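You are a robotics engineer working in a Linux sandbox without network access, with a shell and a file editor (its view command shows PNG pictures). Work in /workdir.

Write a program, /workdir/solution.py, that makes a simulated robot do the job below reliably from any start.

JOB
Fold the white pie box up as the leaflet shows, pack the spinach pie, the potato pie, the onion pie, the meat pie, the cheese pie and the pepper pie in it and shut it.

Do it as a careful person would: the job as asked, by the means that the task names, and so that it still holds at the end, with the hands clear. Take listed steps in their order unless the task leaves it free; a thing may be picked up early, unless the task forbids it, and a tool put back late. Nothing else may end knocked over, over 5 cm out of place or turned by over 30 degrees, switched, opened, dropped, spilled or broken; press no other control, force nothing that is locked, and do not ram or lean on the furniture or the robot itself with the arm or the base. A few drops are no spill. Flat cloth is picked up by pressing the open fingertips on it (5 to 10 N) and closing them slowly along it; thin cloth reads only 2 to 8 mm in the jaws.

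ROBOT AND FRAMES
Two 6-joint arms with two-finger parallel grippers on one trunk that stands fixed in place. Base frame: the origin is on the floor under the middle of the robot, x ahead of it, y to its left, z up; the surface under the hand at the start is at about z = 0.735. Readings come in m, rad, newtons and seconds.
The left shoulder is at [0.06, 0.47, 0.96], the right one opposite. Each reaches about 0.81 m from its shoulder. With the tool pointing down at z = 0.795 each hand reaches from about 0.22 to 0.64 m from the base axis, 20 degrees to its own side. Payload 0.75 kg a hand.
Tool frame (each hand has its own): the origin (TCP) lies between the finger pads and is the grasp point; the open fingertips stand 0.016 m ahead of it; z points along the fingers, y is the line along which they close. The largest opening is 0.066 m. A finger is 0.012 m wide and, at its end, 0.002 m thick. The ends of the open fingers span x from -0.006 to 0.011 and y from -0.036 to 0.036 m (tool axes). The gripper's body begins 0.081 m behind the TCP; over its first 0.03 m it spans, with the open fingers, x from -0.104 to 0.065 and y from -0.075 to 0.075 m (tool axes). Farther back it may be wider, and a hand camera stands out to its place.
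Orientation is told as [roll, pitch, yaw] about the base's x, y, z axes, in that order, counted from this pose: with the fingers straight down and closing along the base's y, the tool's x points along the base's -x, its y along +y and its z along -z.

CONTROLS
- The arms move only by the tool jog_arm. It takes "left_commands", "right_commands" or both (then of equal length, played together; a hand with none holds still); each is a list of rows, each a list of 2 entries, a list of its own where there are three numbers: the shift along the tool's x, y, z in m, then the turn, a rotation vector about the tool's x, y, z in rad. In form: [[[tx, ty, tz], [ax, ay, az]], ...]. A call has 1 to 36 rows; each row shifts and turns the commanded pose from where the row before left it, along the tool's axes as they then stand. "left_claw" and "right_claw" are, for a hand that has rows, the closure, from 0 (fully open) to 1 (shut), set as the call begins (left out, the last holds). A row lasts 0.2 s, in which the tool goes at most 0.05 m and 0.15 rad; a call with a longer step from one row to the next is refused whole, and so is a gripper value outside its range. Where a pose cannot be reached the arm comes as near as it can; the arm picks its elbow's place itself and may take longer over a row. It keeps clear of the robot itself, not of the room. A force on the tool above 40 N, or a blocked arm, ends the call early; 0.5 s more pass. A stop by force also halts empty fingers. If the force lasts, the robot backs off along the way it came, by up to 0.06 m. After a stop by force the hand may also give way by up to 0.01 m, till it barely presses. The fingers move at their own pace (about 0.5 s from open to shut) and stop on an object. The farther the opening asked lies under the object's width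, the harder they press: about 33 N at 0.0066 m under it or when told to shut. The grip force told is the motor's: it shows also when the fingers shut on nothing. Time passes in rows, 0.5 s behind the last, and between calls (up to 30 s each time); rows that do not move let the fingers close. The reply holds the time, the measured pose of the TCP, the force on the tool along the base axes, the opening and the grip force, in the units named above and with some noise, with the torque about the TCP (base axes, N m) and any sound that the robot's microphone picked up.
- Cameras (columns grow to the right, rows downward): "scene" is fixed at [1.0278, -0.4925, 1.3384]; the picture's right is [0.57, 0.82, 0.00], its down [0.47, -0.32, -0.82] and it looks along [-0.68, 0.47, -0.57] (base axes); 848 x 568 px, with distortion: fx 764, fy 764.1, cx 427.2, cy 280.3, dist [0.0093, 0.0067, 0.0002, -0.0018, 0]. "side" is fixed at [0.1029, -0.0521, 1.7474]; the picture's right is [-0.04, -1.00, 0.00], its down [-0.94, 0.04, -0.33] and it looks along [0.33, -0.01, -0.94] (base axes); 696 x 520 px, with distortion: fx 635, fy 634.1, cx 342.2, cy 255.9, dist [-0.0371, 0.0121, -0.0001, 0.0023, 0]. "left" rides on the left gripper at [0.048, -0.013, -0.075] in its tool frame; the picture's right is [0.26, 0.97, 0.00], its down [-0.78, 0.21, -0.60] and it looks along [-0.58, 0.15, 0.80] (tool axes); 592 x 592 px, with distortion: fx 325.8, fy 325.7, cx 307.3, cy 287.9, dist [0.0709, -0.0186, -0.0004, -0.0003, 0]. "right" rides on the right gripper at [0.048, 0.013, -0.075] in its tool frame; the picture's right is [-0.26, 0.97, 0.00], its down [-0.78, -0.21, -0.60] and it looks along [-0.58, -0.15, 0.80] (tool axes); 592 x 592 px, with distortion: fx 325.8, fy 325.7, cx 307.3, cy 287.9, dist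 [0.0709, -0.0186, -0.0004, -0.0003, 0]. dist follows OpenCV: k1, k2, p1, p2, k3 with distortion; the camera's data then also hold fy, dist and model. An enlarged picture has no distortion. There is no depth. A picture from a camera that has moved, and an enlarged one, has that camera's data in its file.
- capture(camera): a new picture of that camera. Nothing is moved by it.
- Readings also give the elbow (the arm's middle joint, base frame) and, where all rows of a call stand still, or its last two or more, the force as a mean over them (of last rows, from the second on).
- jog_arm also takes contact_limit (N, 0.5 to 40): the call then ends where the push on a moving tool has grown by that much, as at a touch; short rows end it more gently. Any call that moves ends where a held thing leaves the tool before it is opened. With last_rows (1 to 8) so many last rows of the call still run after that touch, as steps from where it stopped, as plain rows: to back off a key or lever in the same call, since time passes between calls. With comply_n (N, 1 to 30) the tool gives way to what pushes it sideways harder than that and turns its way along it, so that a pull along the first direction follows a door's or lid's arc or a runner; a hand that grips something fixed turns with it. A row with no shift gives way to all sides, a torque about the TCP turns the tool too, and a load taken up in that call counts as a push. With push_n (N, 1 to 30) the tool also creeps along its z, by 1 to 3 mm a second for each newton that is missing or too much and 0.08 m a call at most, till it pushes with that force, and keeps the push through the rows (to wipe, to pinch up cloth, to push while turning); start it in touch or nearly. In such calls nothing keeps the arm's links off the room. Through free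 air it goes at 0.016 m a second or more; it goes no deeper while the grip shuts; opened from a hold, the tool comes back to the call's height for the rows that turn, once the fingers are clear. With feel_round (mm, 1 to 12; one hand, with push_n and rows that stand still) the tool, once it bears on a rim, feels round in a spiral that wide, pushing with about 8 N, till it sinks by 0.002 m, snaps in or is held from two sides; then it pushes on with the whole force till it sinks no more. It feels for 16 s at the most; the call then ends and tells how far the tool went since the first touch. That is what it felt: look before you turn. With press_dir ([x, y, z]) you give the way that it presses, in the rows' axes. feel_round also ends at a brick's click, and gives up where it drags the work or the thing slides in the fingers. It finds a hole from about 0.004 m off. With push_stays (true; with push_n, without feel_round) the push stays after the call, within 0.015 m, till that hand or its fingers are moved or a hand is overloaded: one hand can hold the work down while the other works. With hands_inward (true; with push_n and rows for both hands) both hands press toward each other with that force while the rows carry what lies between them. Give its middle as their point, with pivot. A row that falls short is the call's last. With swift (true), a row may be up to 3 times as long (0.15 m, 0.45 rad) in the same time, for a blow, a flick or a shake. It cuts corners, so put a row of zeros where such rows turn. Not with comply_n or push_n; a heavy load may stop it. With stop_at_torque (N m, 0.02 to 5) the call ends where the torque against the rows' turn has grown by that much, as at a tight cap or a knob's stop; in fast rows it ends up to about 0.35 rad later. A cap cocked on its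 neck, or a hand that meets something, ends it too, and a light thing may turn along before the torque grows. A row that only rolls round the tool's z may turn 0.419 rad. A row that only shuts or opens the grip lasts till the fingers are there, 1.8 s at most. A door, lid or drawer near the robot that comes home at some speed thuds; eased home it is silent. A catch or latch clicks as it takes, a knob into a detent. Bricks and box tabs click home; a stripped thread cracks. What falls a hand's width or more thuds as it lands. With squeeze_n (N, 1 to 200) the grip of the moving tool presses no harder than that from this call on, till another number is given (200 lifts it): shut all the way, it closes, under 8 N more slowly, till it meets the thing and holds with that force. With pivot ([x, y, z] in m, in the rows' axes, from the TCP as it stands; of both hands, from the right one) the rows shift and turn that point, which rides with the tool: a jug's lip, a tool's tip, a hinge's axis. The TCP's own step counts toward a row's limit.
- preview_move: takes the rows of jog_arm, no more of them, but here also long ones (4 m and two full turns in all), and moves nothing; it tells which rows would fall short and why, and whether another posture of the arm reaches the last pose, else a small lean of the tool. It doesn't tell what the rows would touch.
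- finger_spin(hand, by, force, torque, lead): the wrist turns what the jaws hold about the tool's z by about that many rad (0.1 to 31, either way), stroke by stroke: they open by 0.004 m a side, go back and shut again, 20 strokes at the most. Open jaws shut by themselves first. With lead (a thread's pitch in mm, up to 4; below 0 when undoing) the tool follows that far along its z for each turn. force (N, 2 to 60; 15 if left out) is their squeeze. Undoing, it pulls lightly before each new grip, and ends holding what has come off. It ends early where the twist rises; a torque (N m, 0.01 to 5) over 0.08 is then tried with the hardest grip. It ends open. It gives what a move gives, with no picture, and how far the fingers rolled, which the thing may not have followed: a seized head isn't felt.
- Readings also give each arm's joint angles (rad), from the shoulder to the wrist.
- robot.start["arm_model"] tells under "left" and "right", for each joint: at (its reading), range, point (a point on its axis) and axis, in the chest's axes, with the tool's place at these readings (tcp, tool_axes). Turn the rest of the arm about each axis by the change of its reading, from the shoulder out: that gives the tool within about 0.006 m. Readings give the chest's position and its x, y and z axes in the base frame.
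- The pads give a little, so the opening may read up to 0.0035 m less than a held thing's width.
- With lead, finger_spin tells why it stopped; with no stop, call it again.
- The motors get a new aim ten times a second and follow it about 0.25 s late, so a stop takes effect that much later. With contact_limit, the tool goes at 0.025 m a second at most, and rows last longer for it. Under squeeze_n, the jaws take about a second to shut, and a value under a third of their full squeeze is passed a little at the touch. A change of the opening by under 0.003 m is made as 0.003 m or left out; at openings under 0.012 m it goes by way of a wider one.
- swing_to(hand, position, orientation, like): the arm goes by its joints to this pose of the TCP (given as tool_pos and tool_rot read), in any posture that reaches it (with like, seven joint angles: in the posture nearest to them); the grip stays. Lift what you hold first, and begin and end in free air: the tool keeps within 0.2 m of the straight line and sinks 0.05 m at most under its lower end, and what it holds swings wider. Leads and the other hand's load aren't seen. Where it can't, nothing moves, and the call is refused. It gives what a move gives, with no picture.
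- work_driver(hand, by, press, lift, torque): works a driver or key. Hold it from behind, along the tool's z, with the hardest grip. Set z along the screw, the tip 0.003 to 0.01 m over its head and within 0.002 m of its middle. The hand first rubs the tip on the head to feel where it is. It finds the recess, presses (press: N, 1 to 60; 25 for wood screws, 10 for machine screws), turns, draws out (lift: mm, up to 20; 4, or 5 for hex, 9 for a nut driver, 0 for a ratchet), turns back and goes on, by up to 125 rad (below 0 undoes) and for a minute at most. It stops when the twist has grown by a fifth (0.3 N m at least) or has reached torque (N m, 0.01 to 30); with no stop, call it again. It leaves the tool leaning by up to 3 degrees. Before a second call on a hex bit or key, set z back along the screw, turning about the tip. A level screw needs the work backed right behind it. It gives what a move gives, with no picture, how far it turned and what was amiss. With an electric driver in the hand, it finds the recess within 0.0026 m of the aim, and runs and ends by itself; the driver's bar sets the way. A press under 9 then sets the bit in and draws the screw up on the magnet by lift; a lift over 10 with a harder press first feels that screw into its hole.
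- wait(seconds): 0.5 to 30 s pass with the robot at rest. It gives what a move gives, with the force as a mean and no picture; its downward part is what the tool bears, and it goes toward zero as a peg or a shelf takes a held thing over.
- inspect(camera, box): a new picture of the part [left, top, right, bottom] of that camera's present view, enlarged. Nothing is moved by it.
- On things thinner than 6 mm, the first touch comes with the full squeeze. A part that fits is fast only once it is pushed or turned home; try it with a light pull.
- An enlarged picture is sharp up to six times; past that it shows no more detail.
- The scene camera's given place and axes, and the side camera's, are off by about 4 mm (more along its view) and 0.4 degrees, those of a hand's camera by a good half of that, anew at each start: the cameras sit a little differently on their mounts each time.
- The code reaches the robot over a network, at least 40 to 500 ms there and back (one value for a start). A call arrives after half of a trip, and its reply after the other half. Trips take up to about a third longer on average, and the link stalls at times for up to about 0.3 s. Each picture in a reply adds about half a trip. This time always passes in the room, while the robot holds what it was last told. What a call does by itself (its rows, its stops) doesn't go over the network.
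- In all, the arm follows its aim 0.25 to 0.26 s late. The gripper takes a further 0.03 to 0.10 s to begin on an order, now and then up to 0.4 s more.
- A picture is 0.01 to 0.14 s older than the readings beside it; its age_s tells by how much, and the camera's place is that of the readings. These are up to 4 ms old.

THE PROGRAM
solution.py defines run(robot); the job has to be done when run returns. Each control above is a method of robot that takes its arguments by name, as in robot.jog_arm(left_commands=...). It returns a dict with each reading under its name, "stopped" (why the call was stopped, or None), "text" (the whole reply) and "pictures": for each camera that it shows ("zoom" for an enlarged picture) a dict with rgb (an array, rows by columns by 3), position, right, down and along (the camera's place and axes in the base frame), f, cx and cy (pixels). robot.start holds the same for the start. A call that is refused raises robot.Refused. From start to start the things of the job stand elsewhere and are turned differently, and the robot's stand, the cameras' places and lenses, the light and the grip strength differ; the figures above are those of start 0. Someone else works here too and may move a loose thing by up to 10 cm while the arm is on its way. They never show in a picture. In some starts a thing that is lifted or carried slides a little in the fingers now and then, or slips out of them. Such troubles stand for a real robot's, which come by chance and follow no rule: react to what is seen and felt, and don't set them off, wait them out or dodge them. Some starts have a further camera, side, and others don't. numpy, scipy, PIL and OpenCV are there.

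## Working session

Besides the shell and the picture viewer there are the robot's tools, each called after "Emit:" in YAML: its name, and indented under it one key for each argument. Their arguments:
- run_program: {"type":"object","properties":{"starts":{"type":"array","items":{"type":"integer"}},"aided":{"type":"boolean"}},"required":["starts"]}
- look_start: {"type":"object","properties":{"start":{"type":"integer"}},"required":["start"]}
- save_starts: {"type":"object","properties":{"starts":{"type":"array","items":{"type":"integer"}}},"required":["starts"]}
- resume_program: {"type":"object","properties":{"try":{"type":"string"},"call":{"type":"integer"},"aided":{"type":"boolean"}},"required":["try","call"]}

Start 0 reads:
t: 0.0
left_tool_pos: [0.3544, 0.0053, 1.0104]
left_tool_rot: [0.005, 0.004, -0.002]
left_ft_force: [-0.1, -0.1, -0.1]
left_wrist_torque: [0.03, -0.01, -0.02]
left_opening: 0.0661
left_grip_force: 0.2
left_joint angles: [1.005, 0.918, 0.0, 0.257, 0.0, 1.972, 1.004]
left_elbow: [0.2072, 0.238, 1.0951]
right_tool_pos: [0.3966, -0.4065, 0.9831]
right_tool_rot: [-0.002, 0.009, 0.003]
right_ft_force: [-0.1, -0.4, 0.5]
right_wrist_torque: [0.0, -0.01, -0.02]
right_opening: 0.0661
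right_grip_force: 0.0
right_joint angles: [0.187, -0.016, 0.0, 1.85, 0.0, 1.318, 0.183]
right_elbow: [0.114, -0.4601, 1.261]
chest position: [0.0001, -0.0, 0.96]
chest axes: [[1.0, 0.0, 0.0], [0.0, 1.0, 0.0], [0.0, 0.0, 1.0]]
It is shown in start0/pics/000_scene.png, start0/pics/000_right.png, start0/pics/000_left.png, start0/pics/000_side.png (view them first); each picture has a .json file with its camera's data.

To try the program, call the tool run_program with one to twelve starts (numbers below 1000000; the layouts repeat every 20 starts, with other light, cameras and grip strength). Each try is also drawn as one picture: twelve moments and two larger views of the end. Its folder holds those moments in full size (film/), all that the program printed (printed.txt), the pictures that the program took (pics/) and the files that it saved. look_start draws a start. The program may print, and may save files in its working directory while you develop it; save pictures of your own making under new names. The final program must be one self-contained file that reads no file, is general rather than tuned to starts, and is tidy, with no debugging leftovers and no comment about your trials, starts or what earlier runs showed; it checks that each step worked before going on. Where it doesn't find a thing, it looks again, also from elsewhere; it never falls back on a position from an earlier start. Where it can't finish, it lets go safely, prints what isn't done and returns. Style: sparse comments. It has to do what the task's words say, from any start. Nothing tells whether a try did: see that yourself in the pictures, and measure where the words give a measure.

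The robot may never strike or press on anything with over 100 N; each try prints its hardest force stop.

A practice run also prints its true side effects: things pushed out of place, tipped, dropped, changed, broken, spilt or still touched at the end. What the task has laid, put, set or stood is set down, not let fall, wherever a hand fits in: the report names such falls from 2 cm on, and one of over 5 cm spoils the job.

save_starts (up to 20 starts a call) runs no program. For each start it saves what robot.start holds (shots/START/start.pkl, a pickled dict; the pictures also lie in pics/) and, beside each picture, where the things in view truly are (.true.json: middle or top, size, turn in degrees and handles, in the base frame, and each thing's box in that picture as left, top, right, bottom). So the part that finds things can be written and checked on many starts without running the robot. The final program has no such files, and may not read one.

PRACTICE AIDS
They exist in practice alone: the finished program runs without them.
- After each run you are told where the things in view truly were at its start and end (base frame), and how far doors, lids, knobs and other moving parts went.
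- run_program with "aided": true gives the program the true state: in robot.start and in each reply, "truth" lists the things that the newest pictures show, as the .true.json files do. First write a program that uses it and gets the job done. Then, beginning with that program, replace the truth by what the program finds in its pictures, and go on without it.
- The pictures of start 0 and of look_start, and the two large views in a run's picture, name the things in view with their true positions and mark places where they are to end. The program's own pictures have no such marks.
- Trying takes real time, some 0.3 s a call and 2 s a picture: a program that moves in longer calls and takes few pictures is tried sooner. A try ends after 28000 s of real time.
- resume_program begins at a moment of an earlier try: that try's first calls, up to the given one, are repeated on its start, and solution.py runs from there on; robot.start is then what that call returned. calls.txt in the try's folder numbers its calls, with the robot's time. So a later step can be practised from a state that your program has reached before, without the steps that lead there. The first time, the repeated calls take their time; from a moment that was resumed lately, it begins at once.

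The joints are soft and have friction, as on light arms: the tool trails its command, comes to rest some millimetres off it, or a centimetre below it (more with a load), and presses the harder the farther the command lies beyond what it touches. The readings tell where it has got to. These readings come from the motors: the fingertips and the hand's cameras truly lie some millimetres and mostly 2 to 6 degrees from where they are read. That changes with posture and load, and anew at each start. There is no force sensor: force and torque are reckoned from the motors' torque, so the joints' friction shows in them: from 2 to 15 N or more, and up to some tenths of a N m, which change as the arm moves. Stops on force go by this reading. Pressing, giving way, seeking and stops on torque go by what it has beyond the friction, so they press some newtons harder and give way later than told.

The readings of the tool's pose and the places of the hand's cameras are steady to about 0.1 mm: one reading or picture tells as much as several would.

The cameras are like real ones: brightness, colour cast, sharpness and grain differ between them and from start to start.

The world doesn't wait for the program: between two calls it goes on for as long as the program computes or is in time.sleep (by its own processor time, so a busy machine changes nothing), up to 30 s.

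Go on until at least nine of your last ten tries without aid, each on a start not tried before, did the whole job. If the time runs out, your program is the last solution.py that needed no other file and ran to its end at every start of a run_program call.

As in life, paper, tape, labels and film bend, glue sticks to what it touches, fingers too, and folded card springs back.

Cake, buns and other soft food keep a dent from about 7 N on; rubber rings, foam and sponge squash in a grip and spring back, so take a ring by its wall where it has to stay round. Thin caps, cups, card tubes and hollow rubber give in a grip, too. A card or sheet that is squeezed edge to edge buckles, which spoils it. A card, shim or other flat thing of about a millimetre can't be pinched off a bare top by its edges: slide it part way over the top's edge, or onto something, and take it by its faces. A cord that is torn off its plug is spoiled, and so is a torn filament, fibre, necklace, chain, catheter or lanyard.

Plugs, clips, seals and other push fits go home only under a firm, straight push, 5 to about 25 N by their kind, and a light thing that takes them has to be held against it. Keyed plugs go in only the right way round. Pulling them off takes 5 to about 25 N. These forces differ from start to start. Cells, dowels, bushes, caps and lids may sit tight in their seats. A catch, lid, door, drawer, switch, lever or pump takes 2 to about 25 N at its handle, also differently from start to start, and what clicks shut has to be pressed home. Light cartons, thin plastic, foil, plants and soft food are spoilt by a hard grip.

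```bash
cd /workdir; ls -laR . | head -50; cat start0/pics/*.json; nproc; free -g; python3 -c "import cv2, scipy, numpy; print(cv2.__version__, scipy.__version__, numpy.__version__)"
```

```text
.:
total 16
drwxr-xr-x  4 agent agent 4096 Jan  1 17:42 .
drwxr-xr-x 22 root  root  4096 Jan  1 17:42 ..
drwxr-xr-x  2 agent agent 4096 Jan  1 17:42 pics
drwxr-xr-x  3 agent agent 4096 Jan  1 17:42 start0

./pics:
total 8
drwxr-xr-x 2 agent agent 4096 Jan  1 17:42 .
drwxr-xr-x 4 agent agent 4096 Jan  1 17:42 ..

./start0:
total 12
drwxr-xr-x 3 agent agent 4096 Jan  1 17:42 .
drwxr-xr-x 4 agent agent 4096 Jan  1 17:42 ..
drwxr-xr-x 2 agent agent 4096 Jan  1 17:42 pics

./start0/pics:
total 2192
drwxr-xr-x 2 agent agent   4096 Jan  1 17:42 .
drwxr-xr-x 3 agent agent   4096 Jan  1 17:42 ..
-rw-r--r-- 1 agent agent    278 Jan  1  1970 000_left.json
-rw-r--r-- 1 agent agent 505585 Jan  1  1970 000_left.png
-rw-r--r-- 1 agent agent    281 Jan  1  1970 000_right.json
-rw-r--r-- 1 agent agent 504590 Jan  1  1970 000_right.png
-rw-r--r-- 1 agent agent    276 Jan  1  1970 000_scene.json
-rw-r--r-- 1 agent agent 602507 Jan  1  1970 000_scene.png
-rw-r--r-- 1 agent agent    279 Jan  1  1970 000_side.json
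-rw-r--r-- 1 agent agent 597151 Jan  1  1970 000_side.png
{"position": [0.3059, -0.0071, 1.0854], "right": [-0.2556, 0.9667, 0.0062], "down": [0.7779, 0.2019, 0.5951], "along": [0.5741, 0.157, -0.8036], "f": 325.8, "cx": 307.3, "cy": 287.9, "fy": 325.7, "dist": [0.0709, -0.0186, -0.0004, -0.0003, 0], "model": "radial", "age_s": 0.042}{"position": [0.3486, -0.3928, 1.0595], "right": [0.2523, 0.9676, -0.0036], "down": [0.7818, -0.2016, 0.5901], "along": [0.5703, -0.1517, -0.8073], "f": 325.8, "cx": 307.3, "cy": 287.9, "fy": 325.7, "dist": [0.0709, -0.0186, -0.0004, -0.0003, 0], "model": "radial", "age_s": 0.046}{"position": [1.0278, -0.4925, 1.3384], "right": [0.5696, 0.8219, 0.0], "down": [0.4659, -0.3229, -0.8238], "along": [-0.6771, 0.4693, -0.5669], "f": 764.0, "cx": 427.2, "cy": 280.3, "fy": 764.1, "dist": [0.0093, 0.0067, 0.0002, -0.0018, 0], "model": "radial", "age_s": 0.042}{"position": [0.1029, -0.0521, 1.7474], "right": [-0.0385, -0.9993, 0.0], "down": [-0.9432, 0.0364, -0.3303], "along": [0.3301, -0.0127, -0.9439], "f": 635.0, "cx": 342.2, "cy": 255.9, "fy": 634.1, "dist": [-0.0371, 0.0121, -0.0001, 0.0023, 0], "model": "radial", "age_s": 0.035}2
               total        used        free      shared  buff/cache   available
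Mem:               3           0           3           0           0           3
Swap:              0           0           0
4.12.0 1.16.1 2.3.5
```

View /workdir/start0/pics/000_scene.png

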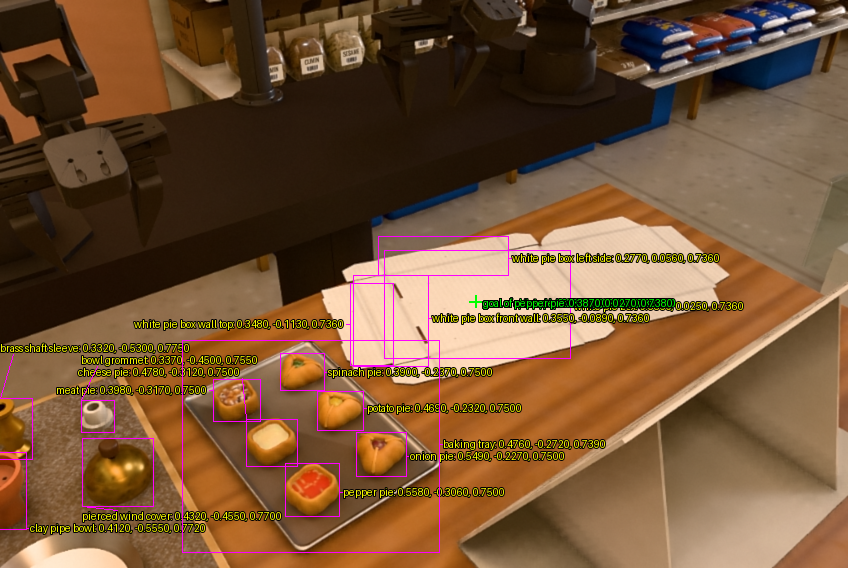

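View /workdir/start0/pics/000_side.png

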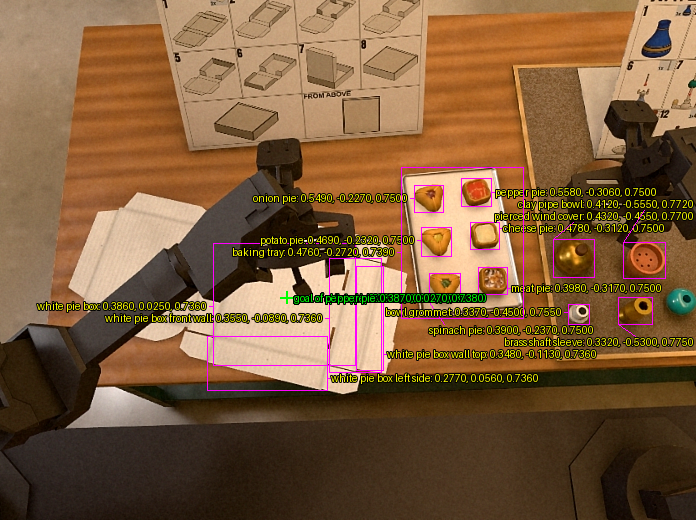

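View /workdir/start0/pics/000_left.png

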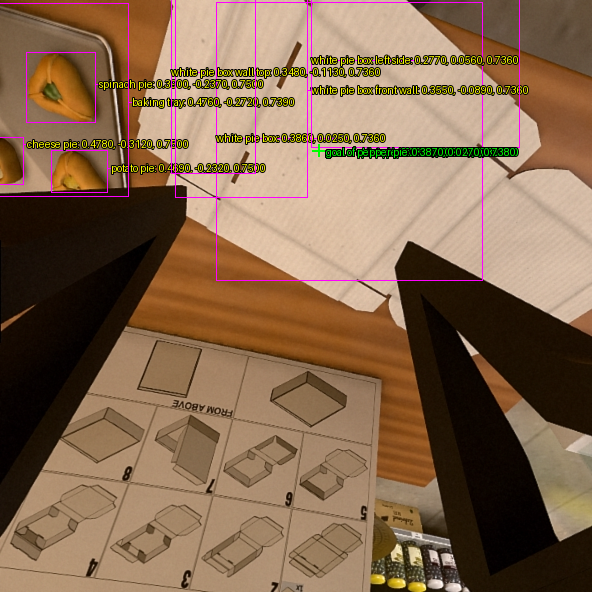

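View /workdir/start0/pics/000_right.png

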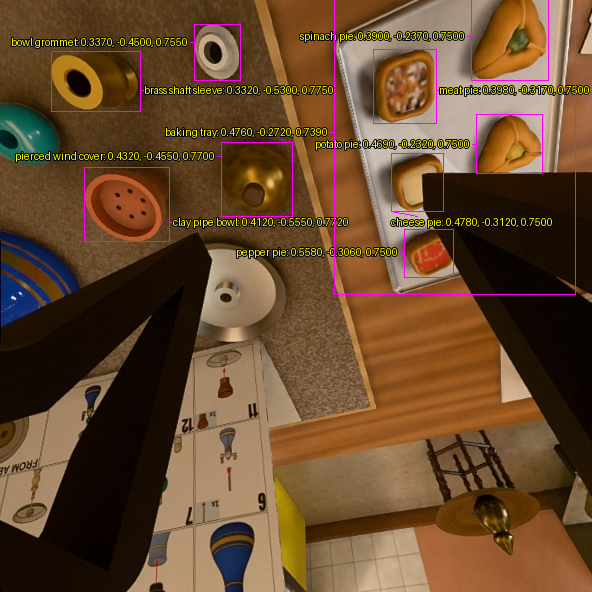

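Emit:
save_starts:
  starts: [0,1,2,3,4,5,6,7,8,9,10,11,12,13,14,15,16,17,18,19]

```text
shots/0: start.pkl, pics/000_scene.true.json, pics/000_right.true.json, pics/000_left.true.json, pics/000_side.true.json
shots/1: start.pkl, pics/000_scene.true.json, pics/000_right.true.json, pics/000_left.true.json, pics/000_side.true.json
shots/2: start.pkl, pics/000_scene.true.json, pics/000_right.true.json, pics/000_left.true.json, pics/000_side.true.json
shots/3: start.pkl, pics/000_scene.true.json, pics/000_right.true.json, pics/000_left.true.json, pics/000_side.true.json
shots/4: start.pkl, pics/000_scene.true.json, pics/000_right.true.json, pics/000_left.true.json, pics/000_side.true.json
shots/5: start.pkl, pics/000_scene.true.json, pics/000_right.true.json, pics/000_left.true.json, pics/000_side.true.json
shots/6: start.pkl, pics/000_scene.true.json, pics/000_right.true.json, pics/000_left.true.json, pics/000_side.true.json
shots/7: start.pkl, pics/000_scene.true.json, pics/000_right.true.json, pics/000_left.true.json, pics/000_side.true.json
shots/8: start.pkl, pics/000_scene.true.json, pics/000_right.true.json, pics/000_left.true.json, pics/000_side.true.json
shots/9: start.pkl, pics/000_scene.true.json, pics/000_right.true.json, pics/000_left.true.json, pics/000_side.true.json
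shots/10: start.pkl, pics/000_scene.true.json, pics/000_right.true.json, pics/000_left.true.json, pics/000_side.true.json
shots/11: start.pkl, pics/000_scene.true.json, pics/000_right.true.json, pics/000_left.true.json, pics/000_side.true.json
shots/12: start.pkl, pics/000_scene.true.json, pics/000_right.true.json, pics/000_left.true.json, pics/000_side.true.json
shots/13: start.pkl, pics/000_scene.true.json, pics/000_right.true.json, pics/000_left.true.json, pics/000_side.true.json
shots/14: start.pkl, pics/000_scene.true.json, pics/000_right.true.json, pics/000_left.true.json, pics/000_side.true.json
shots/15: start.pkl, pics/000_scene.true.json, pics/000_right.true.json, pics/000_left.true.json, pics/000_side.true.json
shots/16: start.pkl, pics/000_scene.true.json, pics/000_right.true.json, pics/000_left.true.json, pics/000_side.true.json
shots/17: start.pkl, pics/000_scene.true.json, pics/000_right.true.json, pics/000_left.true.json, pics/000_side.true.json
shots/18: start.pkl, pics/000_scene.true.json, pics/000_right.true.json, pics/000_left.true.json, pics/000_side.true.json
shots/19: start.pkl, pics/000_scene.true.json, pics/000_right.true.json, pics/000_left.true.json, pics/000_side.true.json
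```

```bash
cd /workdir; ls shots/0 shots/0/pics; cat shots/0/pics/000_scene.true.json; echo; cat shots/0/pics/000_side.true.json; python3 -c "
import pickle
d=pickle.load(open('shots/0/start.pkl','rb'))
for k,v in d.items():
    if k=='pictures':
        for c,p in v.items(): print(c,{a:(b if a!='rgb' else b.shape) for a,b in p.items()})
    else: print(k,':',v)
"
```

```text
shots/0:
pics
start.pkl

shots/0/pics:
000_left.json
000_left.png
000_left.true.json
000_right.json
000_right.png
000_right.true.json
000_scene.json
000_scene.png
000_scene.true.json
000_side.json
000_side.png
000_side.true.json
{"time_s": 0.0, "things": [{"name": "white pie box", "centre": [0.386, 0.025, 0.736], "size": [0.183, 0.193, 0.003], "yaw": -16.0, "tilt": 0, "foot_top_z": [0.735, 0.738], "box": [384, 250, 570, 358]}, {"name": "spinach pie", "centre": [0.39, -0.237, 0.75], "size": [0.051, 0.049, 0.022], "yaw": -92.0, "tilt": 0, "foot_top_z": [0.739, 0.761], "box": [280, 353, 324, 390]}, {"name": "white pie box inside", "top": [0.387, 0.027, 0.738], "size": [0.156, 0.156], "yaw": -16.0}, {"name": "potato pie", "centre": [0.469, -0.232, 0.75], "size": [0.051, 0.049, 0.022], "yaw": -83.0, "tilt": 0, "foot_top_z": [0.739, 0.761], "box": [317, 391, 363, 430]}, {"name": "onion pie", "centre": [0.549, -0.227, 0.75], "size": [0.051, 0.049, 0.022], "yaw": -74.0, "tilt": 0, "foot_top_z": [0.739, 0.761], "box": [356, 432, 406, 476]}, {"name": "meat pie", "centre": [0.398, -0.317, 0.75], "size": [0.044, 0.044, 0.022], "yaw": -92.0, "tilt": 0, "foot_top_z": [0.739, 0.761], "box": [213, 379, 260, 421]}, {"name": "cheese pie", "centre": [0.478, -0.312, 0.75], "size": [0.044, 0.044, 0.022], "yaw": -83.0, "tilt": 0, "foot_top_z": [0.739, 0.761], "box": [246, 419, 297, 466]}, {"name": "pepper pie", "centre":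 [0.558, -0.306, 0.75], "size": [0.044, 0.044, 0.022], "yaw": -74.0, "tilt": 0, "foot_top_z": [0.739, 0.761], "box": [285, 463, 339, 516]}, {"name": "pierced wind cover", "centre": [0.432, -0.455, 0.77], "size": [0.063, 0.063, 0.052], "yaw": -90.0, "tilt": 0, "foot_top_z": [0.744, 0.796], "box": [82, 438, 153, 506]}, {"name": "bowl grommet", "centre": [0.337, -0.45, 0.755], "size": [0.032, 0.032, 0.022], "yaw": -90.0, "tilt": 0, "foot_top_z": [0.744, 0.766], "box": [81, 400, 114, 432]}, {"name": "brass shaft sleeve", "centre": [0.332, -0.53, 0.775], "size": [0.032, 0.032, 0.062], "yaw": -90.0, "tilt": 0, "foot_top_z": [0.744, 0.806], "box": [-5, 398, 32, 459]}, {"name": "clay pipe bowl", "centre": [0.412, -0.555, 0.772], "size": [0.055, 0.055, 0.056], "yaw": -90.0, "tilt": 0, "foot_top_z": [0.744, 0.8], "box": [-5, 452, 26, 529]}, {"name": "white pie box front wall", "centre": [0.355, -0.089, 0.736], "moves": "turns", "axis": [-0.96, 0.27, 0.0], "pivot": [0.36, -0.068, 0.736], "now": -0.0, "shut_open": [90.0, 0.0], "box": [353, 275, 428, 366]}, {"name": "white pie box left side", "centre": [0.277, 0.056, 0.736], "moves": "turns", "axis": [0.27, 0.96, 0.0], "pivot": [0.298, 0.05, 0.736], "now": 0.0, "shut_open": [90.0, 0.0], "box": [378, 236, 508, 275]}, {"name": "baking tray", "centre": [0.476, -0.272, 0.739], "size": [0.17, 0.26, 0.008], "yaw": -86.0, "tilt": 0, "foot_top_z": [0.735, 0.743], "box": [182, 340, 439, 552]}, {"name": "white pie box wall top", "centre": [0.348, -0.113, 0.736], "moves": "turns", "axis": [-0.96, 0.27, 0.0], "pivot": [0.349, -0.109, 0.736], "now": 0.0, "shut_open": [90.0, 0.0], "box": [350, 283, 393, 365]}]}
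{"time_s": 0.0, "things": [{"name": "white pie box", "centre": [0.386, 0.025, 0.736], "size": [0.183, 0.193, 0.003], "yaw": -16.0, "tilt": 0, "foot_top_z": [0.735, 0.738], "box": [213, 243, 355, 365]}, {"name": "spinach pie", "centre": [0.39, -0.237, 0.75], "size": [0.051, 0.049, 0.022], "yaw": -92.0, "tilt": 0, "foot_top_z": [0.739, 0.761], "box": [429, 273, 460, 302]}, {"name": "white pie box inside", "top": [0.387, 0.027, 0.738], "size": [0.156, 0.156], "yaw": -16.0}, {"name": "potato pie", "centre": [0.469, -0.232, 0.75], "size": [0.051, 0.049, 0.022], "yaw": -83.0, "tilt": 0, "foot_top_z": [0.739, 0.761], "box": [421, 227, 451, 256]}, {"name": "onion pie", "centre": [0.549, -0.227, 0.75], "size": [0.051, 0.049, 0.022], "yaw": -74.0, "tilt": 0, "foot_top_z": [0.739, 0.761], "box": [414, 185, 443, 212]}, {"name": "meat pie", "centre": [0.398, -0.317, 0.75], "size": [0.044, 0.044, 0.022], "yaw": -92.0, "tilt": 0, "foot_top_z": [0.739, 0.761], "box": [478, 267, 507, 294]}, {"name": "cheese pie", "centre": [0.478, -0.312, 0.75], "size": [0.044, 0.044, 0.022], "yaw": -83.0, "tilt": 0, "foot_top_z": [0.739, 0.761], "box": [470, 222, 499, 249]}, {"name": "pepper pie", "centre": [0.558, -0.306, 0.75], "size": [0.044, 0.044, 0.022], "yaw": -74.0, "tilt": 0, "foot_top_z": [0.739, 0.761], "box": [461, 178, 491, 206]}, {"name": "pierced wind cover", "centre": [0.432, -0.455, 0.77], "size": [0.063, 0.063, 0.052], "yaw": -90.0, "tilt": 0, "foot_top_z": [0.744, 0.796], "box": [553, 239, 594, 277]}, {"name": "bowl grommet", "centre": [0.337, -0.45, 0.755], "size": [0.032, 0.032, 0.022], "yaw": -90.0, "tilt": 0, "foot_top_z": [0.744, 0.766], "box": [568, 304, 589, 324]}, {"name": "brass shaft sleeve", "centre": [0.332, -0.53, 0.775], "size": [0.032, 0.032, 0.062], "yaw": -90.0, "tilt":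 0, "foot_top_z": [0.744, 0.806], "box": [618, 297, 652, 324]}, {"name": "clay pipe bowl", "centre": [0.412, -0.555, 0.772], "size": [0.055, 0.055, 0.056], "yaw": -90.0, "tilt": 0, "foot_top_z": [0.744, 0.8], "box": [623, 242, 665, 278]}, {"name": "white pie box front wall", "centre": [0.355, -0.089, 0.736], "moves": "turns", "axis": [-0.96, 0.27, 0.0], "pivot": [0.36, -0.068, 0.736], "now": -0.0, "shut_open": [90.0, 0.0], "box": [329, 258, 381, 372]}, {"name": "white pie box left side", "centre": [0.277, 0.056, 0.736], "moves": "turns", "axis": [0.27, 0.96, 0.0], "pivot": [0.298, 0.05, 0.736], "now": 0.0, "shut_open": [90.0, 0.0], "box": [207, 336, 327, 390]}, {"name": "baking tray", "centre": [0.476, -0.272, 0.739], "size": [0.17, 0.26, 0.008], "yaw": -86.0, "tilt": 0, "foot_top_z": [0.735, 0.743], "box": [401, 167, 523, 318]}, {"name": "white pie box wall top", "centre": [0.348, -0.113, 0.736], "moves": "turns", "axis": [-0.96, 0.27, 0.0], "pivot": [0.349, -0.109, 0.736], "now": 0.0, "shut_open": [90.0, 0.0], "box": [356, 266, 383, 370]}]}stopped : None
text : t: 0.0
left_tool_pos: [0.3544, 0.0053, 1.0104]
left_tool_rot: [0.005, 0.004, -0.002]
left_ft_force: [-0.1, -0.1, -0.1]
left_wrist_torque: [0.03, -0.01, -0.02]
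left_opening: 0.0661
left_grip_force: 0.2
left_joint angles: [1.005, 0.918, 0.0, 0.257, 0.0, 1.972, 1.004]
left_elbow: [0.2072, 0.238, 1.0951]
right_tool_pos: [0.3966, -0.4065, 0.9831]
right_tool_rot: [-0.002, 0.009, 0.003]
right_ft_force: [-0.1, -0.4, 0.5]
right_wrist_torque: [0.0, -0.01, -0.02]
right_opening: 0.0661
right_grip_force: 0.0
right_joint angles: [0.187, -0.016, 0.0, 1.85, 0.0, 1.318, 0.183]
right_elbow: [0.114, -0.4601, 1.261]
chest position: [0.0001, -0.0, 0.96]
chest axes: [[1.0, 0.0, 0.0], [0.0, 1.0, 0.0], [0.0, 0.0, 1.0]]
t : 0.0
left_tool_pos : [0.3544, 0.0053, 1.0104]
left_tool_rot : [0.005, 0.004, -0.002]
left_ft_force : [-0.1, -0.1, -0.1]
left_wrist_torque : [0.03, -0.01, -0.02]
left_opening : 0.0661
left_grip_force : 0.2
left_joint angles : [1.005, 0.918, 0.0, 0.257, 0.0, 1.972, 1.004]
left_elbow : [0.2072, 0.238, 1.0951]
right_tool_pos : [0.3966, -0.4065, 0.9831]
right_tool_rot : [-0.002, 0.009, 0.003]
right_ft_force : [-0.1, -0.4, 0.5]
right_wrist_torque : [0.0, -0.01, -0.02]
right_opening : 0.0661
right_grip_force : 0.0
right_joint angles : [0.187, -0.016, 0.0, 1.85, 0.0, 1.318, 0.183]
right_elbow : [0.114, -0.4601, 1.261]
chest position : [0.0001, -0.0, 0.96]
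chest axes : [[1.0, 0.0, 0.0], [0.0, 1.0, 0.0], [0.0, 0.0, 1.0]]
scene {'position': array([ 1.0278, -0.4925,  1.3384]), 'right': array([0.5696, 0.8219, 0.    ]), 'down': array([ 0.4659, -0.3229, -0.8238]), 'along': array([-0.6771,  0.4693, -0.5669]), 'f': 764.0, 'cx': 427.2, 'cy': 280.3, 'fy': 764.1, 'dist': array([ 0.0093,  0.0067,  0.0002, -0.0018,  0.    ]), 'model': 'radial', 'age_s': 0.042, 'rgb': (568, 848, 3)}
right {'position': array([ 0.3486, -0.3928,  1.0595]), 'right': array([ 0.2523,  0.9676, -0.0036]), 'down': array([ 0.7818, -0.2016,  0.5901]), 'along': array([ 0.5703, -0.1517, -0.8073]), 'f': 325.8, 'cx': 307.3, 'cy': 287.9, 'fy': 325.7, 'dist': array([ 0.0709, -0.0186, -0.0004, -0.0003,  0.    ]), 'model': 'radial', 'age_s': 0.046, 'rgb': (592, 592, 3)}
left {'position': array([ 0.3059, -0.0071,  1.0854]), 'right': array([-0.2556,  0.9667,  0.0062]), 'down': array([0.7779, 0.2019, 0.5951]), 'along': array([ 0.5741,  0.157 , -0.8036]), 'f': 325.8, 'cx': 307.3, 'cy': 287.9, 'fy': 325.7, 'dist': array([ 0.0709, -0.0186, -0.0004, -0.0003,  0.    ]), 'model': 'radial', 'age_s': 0.042, 'rgb': (592, 592, 3)}
side {'position': array([ 0.1029, -0.0521,  1.7474]), 'right': array([-0.0385, -0.9993,  0.    ]), 'down': array([-0.9432,  0.0364, -0.3303]), 'along': array([ 0.3301, -0.0127, -0.9439]), 'f': 635.0, 'cx': 342.2, 'cy': 255.9, 'fy': 634.1, 'dist': array([-0.0371,  0.0121, -0.0001,  0.0023,  0.    ]), 'model': 'radial', 'age_s': 0.035, 'rgb': (520, 696, 3)}
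arm_model : {'left': {'at': [1.00566, 0.91874, 0.0, 0.25744, 0.00087, 1.97222, 1.00409], 'range': [[-3.05433, 3.05433], [-1.81514, 1.22173], [0.0, 0.0], [0.03491, 3.10669], [-3.05433, 3.05433], [-1.8326, 2.19911], [-3.05433, 3.05433]], 'point': [[0.06, 0.47, -0.048], [0.06, 0.47, 0.0], [0.06, 0.47, 0.0], [0.2071, 0.2381, 0.1347], [0.3059, 0.0822, 0.2116], [0.3554, 0.0043, 0.2501], [0.3549, 0.0048, 0.1454]], 'axis': [[0.0, 0.0, -1.0], [0.8445, 0.5356, 0.0], [0.0, 0.0, 0.0], [0.8445, 0.5356, 0.0], [-0.4944, 0.7795, -0.3846], [0.8447, 0.5353, -0.0007], [0.0042, -0.0052, 1.0]], 'slides': [False, False, False, False, False, False, False], 'tcp': [0.3546, 0.0053, 0.0504], 'tool_axes': [[-1.0, 0.001, 0.0034], [0.001, 1.0, 0.0052], [-0.0034, 0.0052, -1.0]]}, 'right': {'at': [0.1871, -0.01571, 0.0, 1.84935, 0.00017, 1.31772, 0.18291], 'range': [[-3.05433, 3.05433], [-1.81514, 1.22173], [0.0, 0.0], [0.03491, 3.10669], [-3.05433, 3.05433], [-1.8326, 2.19911], [-3.05433, 3.05433]], 'point': [[0.06, -0.47, -0.0481], [0.06, -0.47, 0.0], [0.06, -0.47, 0.0], [0.1139, -0.4598, 0.3009], [0.3036, -0.4239, 0.249], [0.3985, -0.4059, 0.223], [0.3975, -0.4061, 0.1182]], 'axis': [[0.0, 0.0, 1.0], [-0.1859, 0.9826, 0.0], [0.0, 0.0, 0.0], [-0.1859, 0.9826, 0.0], [0.9488, 0.1796, -0.2597], [-0.1859, 0.9826, 0.0002], [-0.0095, -0.0016, -1.0]], 'slides': [False, False, False, False, False, False, False], 'tcp': [0.3967, -0.4063, 0.0232], 'tool_axes': [[-1.0, -0.0033, 0.0087], [-0.0033, 1.0, -0.0016], [-0.0087, -0.0016, -1.0]]}}
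```

```bash
cd /workdir; cat > tools.py <<'EOF'
import pickle, json, numpy as np, cv2
from PIL import Image
def load(s): return pickle.load(open(f'/workdir/shots/{s}/start.pkl','rb'))
def truth(s):
    import glob
    out={}
    for f in glob.glob(f'/workdir/shots/{s}/pics/*.true.json'):
        for t in json.load(open(f))['things']: out[t['name']]=t
    return out
def montage(ims, cols, path, w=None):
    ims=[np.asarray(i) for i in ims]
    if w: ims=[cv2.resize(i,(w,int(i.shape[0]*w/i.shape[1])),interpolation=cv2.INTER_AREA) for i in ims]
    H=max(i.shape[0] for i in ims);W=max(i.shape[1] for i in ims)
    rows=(len(ims)+cols-1)//cols
    out=np.zeros((rows*H,cols*W,3),np.uint8)
    for k,i in enumerate(ims):
        if i.ndim==2: i=np.dstack([i]*3)
        out[(k//cols)*H:(k//cols)*H+i.shape[0],(k%cols)*W:(k%cols)*W+i.shape[1]]=i[...,:3]
    Image.fromarray(out).save(path)
EOF
python3 -c "
from tools import *
for s in range(20):
    T=truth(s); d=load(s)
    b=T.get('white pie box'); tr=T.get('baking tray')
    print(s, b['centre'],b['size'],b['yaw'],'| tray',tr['centre'],tr['yaw'], '| chest',d['chest position'], d['left_tool_pos'],d['right_tool_pos'], list(d['pictures']))
    print('    ',[(k,v['centre'][:2],v.get('yaw')) for k,v in T.items() if k.endswith(' pie')])
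    print('    ',[k for k,v in T.items() if not k.endswith(' pie')])
montage([load(s)['pictures']['scene']['rgb'] for s in range(0,12)],3,'pics/m0.png',w=640)
montage([load(s)['pictures']['side']['rgb'] for s in range(0,12)],3,'pics/m1.png',w=640)
"
```

```text
0 [0.386, 0.025, 0.736] [0.183, 0.193, 0.003] -16.0 | tray [0.476, -0.272, 0.739] -86.0 | chest [0.0001, -0.0, 0.96] [0.3544, 0.0053, 1.0104] [0.3966, -0.4065, 0.9831] ['scene', 'right', 'left', 'side']
     [('spinach pie', [0.39, -0.237], -92.0), ('potato pie', [0.469, -0.232], -83.0), ('onion pie', [0.549, -0.227], -74.0), ('meat pie', [0.398, -0.317], -92.0), ('cheese pie', [0.478, -0.312], -83.0), ('pepper pie', [0.558, -0.306], -74.0)]
     ['white pie box', 'white pie box inside', 'pierced wind cover', 'bowl grommet', 'brass shaft sleeve', 'clay pipe bowl', 'white pie box front wall', 'white pie box left side', 'baking tray', 'white pie box wall top']Traceback (most recent call last):
  File "<string>", line 6, in <module>
    print(s, b['centre'],b['size'],b['yaw'],'| tray',tr['centre'],tr['yaw'], '| chest',d['chest position'], d['left_tool_pos'],d['right_tool_pos'], list(d['pictures']))
                                                     ~~^^^^^^^^^^
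TypeError: 'NoneType' object is not subscriptable
```

```bash
cd /workdir; python3 -c "
from tools import *
for s in range(20):
    T=truth(s); d=load(s)
    b=T.get('white pie box'); tr=T.get('baking tray') or dict(centre=None,yaw=None)
    print(s, b['centre'],b['size'],b['yaw'],'| tray',tr['centre'],tr['yaw'], '| chest',d['chest position'], d['left_tool_pos'],d['right_tool_pos'], list(d['pictures']))
    print('    ',[(k[:3],v['centre'][:2],v.get('yaw')) for k,v in T.items() if k.endswith(' pie')])
    print('    ',[k.replace('white pie box','') for k,v in T.items() if not k.endswith(' pie')])
montage([load(s)['pictures']['scene']['rgb'] for s in range(0,12)],3,'pics/m0.png',w=640)
montage([load(s)['pictures']['side']['rgb'] for s in range(0,12)],3,'pics/m1.png',w=640)
"
```

```text
0 [0.386, 0.025, 0.736] [0.183, 0.193, 0.003] -16.0 | tray [0.476, -0.272, 0.739] -86.0 | chest [0.0001, -0.0, 0.96] [0.3544, 0.0053, 1.0104] [0.3966, -0.4065, 0.9831] ['scene', 'right', 'left', 'side']
     [('spi', [0.39, -0.237], -92.0), ('pot', [0.469, -0.232], -83.0), ('oni', [0.549, -0.227], -74.0), ('mea', [0.398, -0.317], -92.0), ('che', [0.478, -0.312], -83.0), ('pep', [0.558, -0.306], -74.0)]
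     ['', ' inside', 'pierced wind cover', 'bowl grommet', 'brass shaft sleeve', 'clay pipe bowl', ' front wall', ' left side', 'baking tray', ' wall top']
1 [0.509, 0.02, 0.736] [0.183, 0.193, 0.003] -10.0 | tray None None | chest [-0.0, -0.0001, 0.9601] [0.3537, -0.0063, 0.9794] [0.3699, -0.4641, 1.0318] ['scene', 'right', 'left', 'side']
     [('spi', [0.378, -0.237], -109.0), ('pot', [0.455, -0.256], -100.0), ('oni', [0.533, -0.275], -91.0), ('mea', [0.362, -0.316], -109.0), ('che', [0.44, -0.335], -100.0), ('pep', [0.518, -0.353], -91.0)]
     ['', ' inside', ' left side', ' left front ear', 'pierced wind cover', 'bowl grommet', 'brass shaft sleeve', ' front wall', 'clay pipe bowl', ' wall top']
2 [0.42, 0.02, 0.736] [0.183, 0.193, 0.003] 21.0 | tray [0.459, -0.281, 0.739] -94.0 | chest [0.0002, 0.0003, 0.9601] [0.2893, -0.0141, 0.9949] [0.3497, -0.2932, 1.0634] ['scene', 'right', 'left', 'side']
     [('spi', [0.378, -0.235], -100.0), ('pot', [0.458, -0.241], -91.0), ('oni', [0.538, -0.247], -82.0), ('mea', [0.376, -0.316], -100.0), ('che', [0.456, -0.321], -91.0), ('pep', [0.536, -0.327], -82.0)]
     ['', ' inside', ' left side', ' left back ear', ' left front ear', ' back wall', ' front wall', ' wall top', ' inner wall', 'baking tray']
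3 [0.424, 0.06, 0.736] [0.183, 0.193, 0.003] -7.0 | tray None None | chest [0.0001, -0.0001, 0.9601] [0.3533, 0.0259, 0.9904] [0.4065, -0.3622, 1.0318] ['scene', 'right', 'left', 'side']
     [('spi', [0.469, -0.24], -82.0), ('pot', [0.546, -0.22], -73.0), ('oni', [0.624, -0.201], -64.0), ('mea', [0.492, -0.317], -82.0), ('che', [0.57, -0.297], -73.0), ('pep', [0.647, -0.277], -64.0)]
     ['', ' inside', ' left side', ' left front ear', ' front wall', ' wall top', 'pierced wind cover', ' inner wall', 'bowl grommet', ' left back ear']
4 [0.408, 0.109, 0.736] [0.183, 0.193, 0.003] 39.0 | tray [0.444, -0.267, 0.739] -103.0 | chest [0.0001, -0.0, 0.96] [0.2875, 0.0392, 1.0543] [0.3483, -0.372, 0.9838] ['scene', 'right', 'left', 'side']
     [('spi', [0.372, -0.209], -109.0), ('pot', [0.45, -0.227], -100.0), ('oni', [0.528, -0.246], -91.0), ('mea', [0.357, -0.288], -109.0), ('che', [0.435, -0.306], -100.0), ('pep', [0.513, -0.324], -91.0)]
     ['', ' inside', 'bowl grommet', 'pierced wind cover', 'brass shaft sleeve', 'clay pipe bowl', 'baking tray', ' left side', 'glazed shaft bead', ' left back ear']
5 [0.354, -0.029, 0.736] [0.183, 0.193, 0.003] -10.0 | tray None None | chest [0.0001, -0.0001, 0.9599] [0.2856, -0.0452, 0.9384] [0.3858, -0.443, 1.0485] ['scene', 'right', 'left', 'side']
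     [('spi', [0.272, -0.287], -95.0), ('pot', [0.352, -0.286], -86.0), ('oni', [0.432, -0.285], -77.0), ('mea', [0.277, -0.367], -95.0), ('che', [0.357, -0.366], -86.0), ('pep', [0.437, -0.365], -77.0)]
     ['', ' inside', ' left side', ' left front ear', ' front wall', ' wall top', ' inner wall', ' left back ear', ' back wall', ' right side']
6 [0.432, 0.098, 0.736] [0.183, 0.193, 0.003] 1.0 | tray None None | chest [0.0, 0.0001, 0.9599] [0.3537, 0.0195, 0.9901] [0.4194, -0.427, 1.011] ['scene', 'right', 'left', 'side']
     [('spi', [0.329, -0.208], -93.0), ('pot', [0.409, -0.205], -84.0), ('oni', [0.489, -0.201], -75.0), ('mea', [0.336, -0.288], -93.0), ('che', [0.416, -0.284], -84.0), ('pep', [0.496, -0.28], -75.0)]
     ['', ' inside', 'pierced wind cover', 'clay pipe bowl', ' left front ear', ' left side', ' front wall', ' wall top', 'brass shaft sleeve', 'ash plate']
7 [0.439, 0.042, 0.736] [0.183, 0.193, 0.003] 3.0 | tray None None | chest [-0.0, 0.0001, 0.96] [0.3528, 0.0307, 0.9746] [0.4096, -0.3052, 1.0149] ['scene', 'right', 'left', 'side']
     [('spi', [0.48, -0.206], -96.0), ('pot', [0.56, -0.206], -87.0), ('oni', [0.64, -0.207], -78.0), ('mea', [0.484, -0.286], -96.0), ('che', [0.564, -0.286], -87.0), ('pep', [0.644, -0.286], -78.0)]
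     ['', ' inside', ' left side', ' left back ear', ' left front ear', ' back wall', 'bowl grommet', ' front wall', 'pierced wind cover', ' wall top']
8 [0.461, 0.099, 0.736] [0.183, 0.193, 0.003] -17.0 | tray None None | chest [-0.0, 0.0001, 0.96] [0.35, 0.0554, 1.0149] [0.358, -0.2996, 1.0602] ['scene', 'right', 'left', 'side']
     [('spi', [0.37, -0.204], -95.0), ('pot', [0.45, -0.204], -86.0), ('oni', [0.53, -0.203], -77.0), ('mea', [0.374, -0.285], -95.0), ('che', [0.454, -0.284], -86.0), ('pep', [0.534, -0.283], -77.0)]
     ['', ' inside', ' left front ear', ' left side', ' front wall', ' wall top', ' inner wall', 'bowl grommet', 'brass shaft sleeve', 'pierced wind cover']
9 [0.405, 0.06, 0.736] [0.183, 0.193, 0.003] 19.0 | tray None None | chest [0.0002, -0.0, 0.96] [0.3531, 0.0206, 0.9715] [0.4094, -0.4351, 1.0157] ['scene', 'right', 'left', 'side']
     [('spi', [0.469, -0.222], -107.0), ('pot', [0.547, -0.238], -98.0), ('oni', [0.626, -0.253], -89.0), ('mea', [0.457, -0.302], -107.0), ('che', [0.535, -0.317], -98.0), ('pep', [0.614, -0.332], -89.0)]
     ['', ' inside', ' left side', 'pierced wind cover', 'clay pipe bowl', ' left front ear', ' front wall', 'brass shaft sleeve', 'bowl grommet', ' left back ear']
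10 [0.447, 0.036, 0.736] [0.183, 0.193, 0.003] 16.0 | tray [0.411, -0.279, 0.739] -94.0 | chest [0.0, -0.0002, 0.9599] [0.2903, -0.0019, 1.0453] [0.3173, -0.3393, 1.0391] ['scene', 'right', 'left', 'side']
     [('spi', [0.331, -0.232], -100.0), ('pot', [0.411, -0.239], -91.0), ('oni', [0.491, -0.245], -82.0), ('mea', [0.329, -0.312], -100.0), ('che', [0.408, -0.319], -91.0), ('pep', [0.488, -0.325], -82.0)]
     ['', ' inside', ' left side', 'bowl grommet', 'baking tray', 'pierced wind cover', 'brass shaft sleeve', ' left back ear', ' left front ear', 'clay pipe bowl']
11 [0.386, 0.034, 0.736] [0.183, 0.193, 0.003] -20.0 | tray None None | chest [0.0001, 0.0001, 0.9601] [0.3527, 0.0279, 0.9791] [0.4116, -0.3315, 1.0228] ['scene', 'right', 'left', 'side']
     [('spi', [0.457, -0.249], -94.0), ('pot', [0.537, -0.247], -85.0), ('oni', [0.617, -0.245], -76.0), ('mea', [0.463, -0.329], -94.0), ('che', [0.543, -0.327], -85.0), ('pep', [0.623, -0.324], -76.0)]
     ['', ' inside', ' left side', ' front wall', ' wall top', ' back wall', ' left front ear', ' right side', ' left back ear', ' inner wall']
12 [0.427, 0.042, 0.736] [0.183, 0.193, 0.003] -21.0 | tray None None | chest [0.0002, -0.0002, 0.96] [0.3538, 0.017, 1.0108] [0.3599, -0.3898, 0.996] ['scene', 'right', 'left', 'side']
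     [('spi', [0.407, -0.245], -100.0), ('pot', [0.486, -0.251], -91.0), ('oni', [0.566, -0.257], -82.0), ('mea', [0.405, -0.326], -100.0), ('che', [0.485, -0.331], -91.0), ('pep', [0.564, -0.336], -82.0)]
     ['', ' inside', 'bowl grommet', 'pierced wind cover', 'brass shaft sleeve', 'clay pipe bowl', ' left side', ' left front ear', ' front wall', ' wall top']
13 [0.437, 0.024, 0.736] [0.183, 0.193, 0.003] -1.0 | tray [0.488, -0.274, 0.739] -93.0 | chest [-0.0001, -0.0001, 0.9601] [0.2889, 0.0289, 1.0648] [0.4249, -0.3319, 1.0035] ['scene', 'right', 'left', 'side']
     [('spi', [0.407, -0.229], -99.0), ('pot', [0.487, -0.234], -90.0), ('oni', [0.567, -0.239], -81.0), ('mea', [0.406, -0.31], -99.0), ('che', [0.486, -0.314], -90.0), ('pep', [0.566, -0.319], -81.0)]
     ['', ' inside', 'pierced wind cover', 'baking tray', 'bowl grommet', 'brass shaft sleeve', 'clay pipe bowl', ' inner wall', ' left side', ' wall top']
14 [0.384, 0.065, 0.736] [0.183, 0.193, 0.003] 3.0 | tray [0.406, -0.249, 0.739] -91.0 | chest [-0.0001, -0.0001, 0.96] [0.3519, 0.0389, 1.0135] [0.3528, -0.3424, 1.0209] ['scene', 'right', 'left', 'side']
     [('spi', [0.324, -0.207], -97.0), ('pot', [0.404, -0.209], -88.0), ('oni', [0.484, -0.212], -79.0), ('mea', [0.325, -0.287], -97.0), ('che', [0.405, -0.289], -88.0), ('pep', [0.485, -0.291], -79.0)]
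     ['', ' inside', 'pierced wind cover', 'bowl grommet', ' left side', 'brass shaft sleeve', ' front wall', 'clay pipe bowl', 'baking tray', ' wall top']
15 [0.481, 0.016, 0.736] [0.183, 0.193, 0.003] -4.0 | tray None None | chest [0.0, 0.0002, 0.9601] [0.3528, 0.0293, 0.992] [0.3344, -0.2897, 1.0214] ['scene', 'right', 'left', 'side']
     [('spi', [0.408, -0.245], -94.0), ('pot', [0.488, -0.243], -85.0), ('oni', [0.568, -0.241], -76.0), ('mea', [0.414, -0.326], -94.0), ('che', [0.494, -0.323], -85.0), ('pep', [0.574, -0.32], -76.0)]
     ['', ' inside', ' left side', ' left back ear', ' left front ear', ' front wall', ' back wall', 'bowl grommet', ' wall top', 'pierced wind cover']
16 [0.497, 0.028, 0.736] [0.183, 0.193, 0.003] -12.0 | tray None None | chest [0.0, -0.0, 0.9599] [0.3538, 0.0189, 1.0042] [0.3235, -0.3402, 1.0423] ['scene', 'right', 'left', 'side']
     [('spi', [0.359, -0.248], -97.0), ('pot', [0.438, -0.25], -88.0), ('oni', [0.519, -0.251], -79.0), ('mea', [0.361, -0.329], -97.0), ('che', [0.441, -0.33], -88.0), ('pep', [0.521, -0.33], -79.0)]
     ['', ' inside', ' left side', ' left front ear', ' left back ear', 'bowl grommet', ' front wall', ' wall top', 'pierced wind cover', 'brass shaft sleeve']
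17 [0.437, 0.036, 0.736] [0.183, 0.193, 0.003] 23.0 | tray None None | chest [-0.0002, -0.0001, 0.9599] [0.3534, 0.0276, 1.0152] [0.3499, -0.3943, 1.0169] ['scene', 'right', 'left', 'side']
     [('spi', [0.403, -0.239], -98.0), ('pot', [0.483, -0.242], -89.0), ('oni', [0.563, -0.246], -80.0), ('mea', [0.403, -0.319], -98.0), ('che', [0.483, -0.322], -89.0), ('pep', [0.563, -0.326], -80.0)]
     ['', ' inside', 'bowl grommet', 'pierced wind cover', 'brass shaft sleeve', ' left side', 'clay pipe bowl', ' left back ear', ' back wall', ' left front ear']
18 [0.424, 0.072, 0.736] [0.183, 0.193, 0.003] -14.0 | tray None None | chest [-0.0, -0.0002, 0.96] [0.3532, 0.022, 0.9801] [0.3546, -0.4155, 1.0281] ['scene', 'right', 'left', 'side']
     [('spi', [0.289, -0.256], -91.0), ('pot', [0.368, -0.25], -82.0), ('oni', [0.448, -0.244], -73.0), ('mea', [0.299, -0.336], -91.0), ('che', [0.378, -0.329], -82.0), ('pep', [0.458, -0.323], -73.0)]
     ['', ' inside', ' left front ear', ' front wall', ' wall top', ' left side', ' inner wall', 'pierced wind cover', 'bowl grommet', 'brass shaft sleeve']
19 [0.389, 0.064, 0.736] [0.183, 0.193, 0.003] 6.0 | tray None None | chest [0.0, -0.0, 0.9601] [0.3528, 0.0295, 1.0218] [0.4067, -0.3313, 1.0688] ['scene', 'right', 'left', 'side']
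     [('spi', [0.385, -0.241], -100.0), ('pot', [0.464, -0.247], -91.0), ('oni', [0.544, -0.253], -82.0), ('mea', [0.383, -0.322], -100.0), ('che', [0.463, -0.327], -91.0), ('pep', [0.542, -0.333], -82.0)]
     ['', ' inside', ' left side', ' front wall', ' left front ear', ' wall top', ' inner wall', ' right side', ' back wall', ' left back ear']
```

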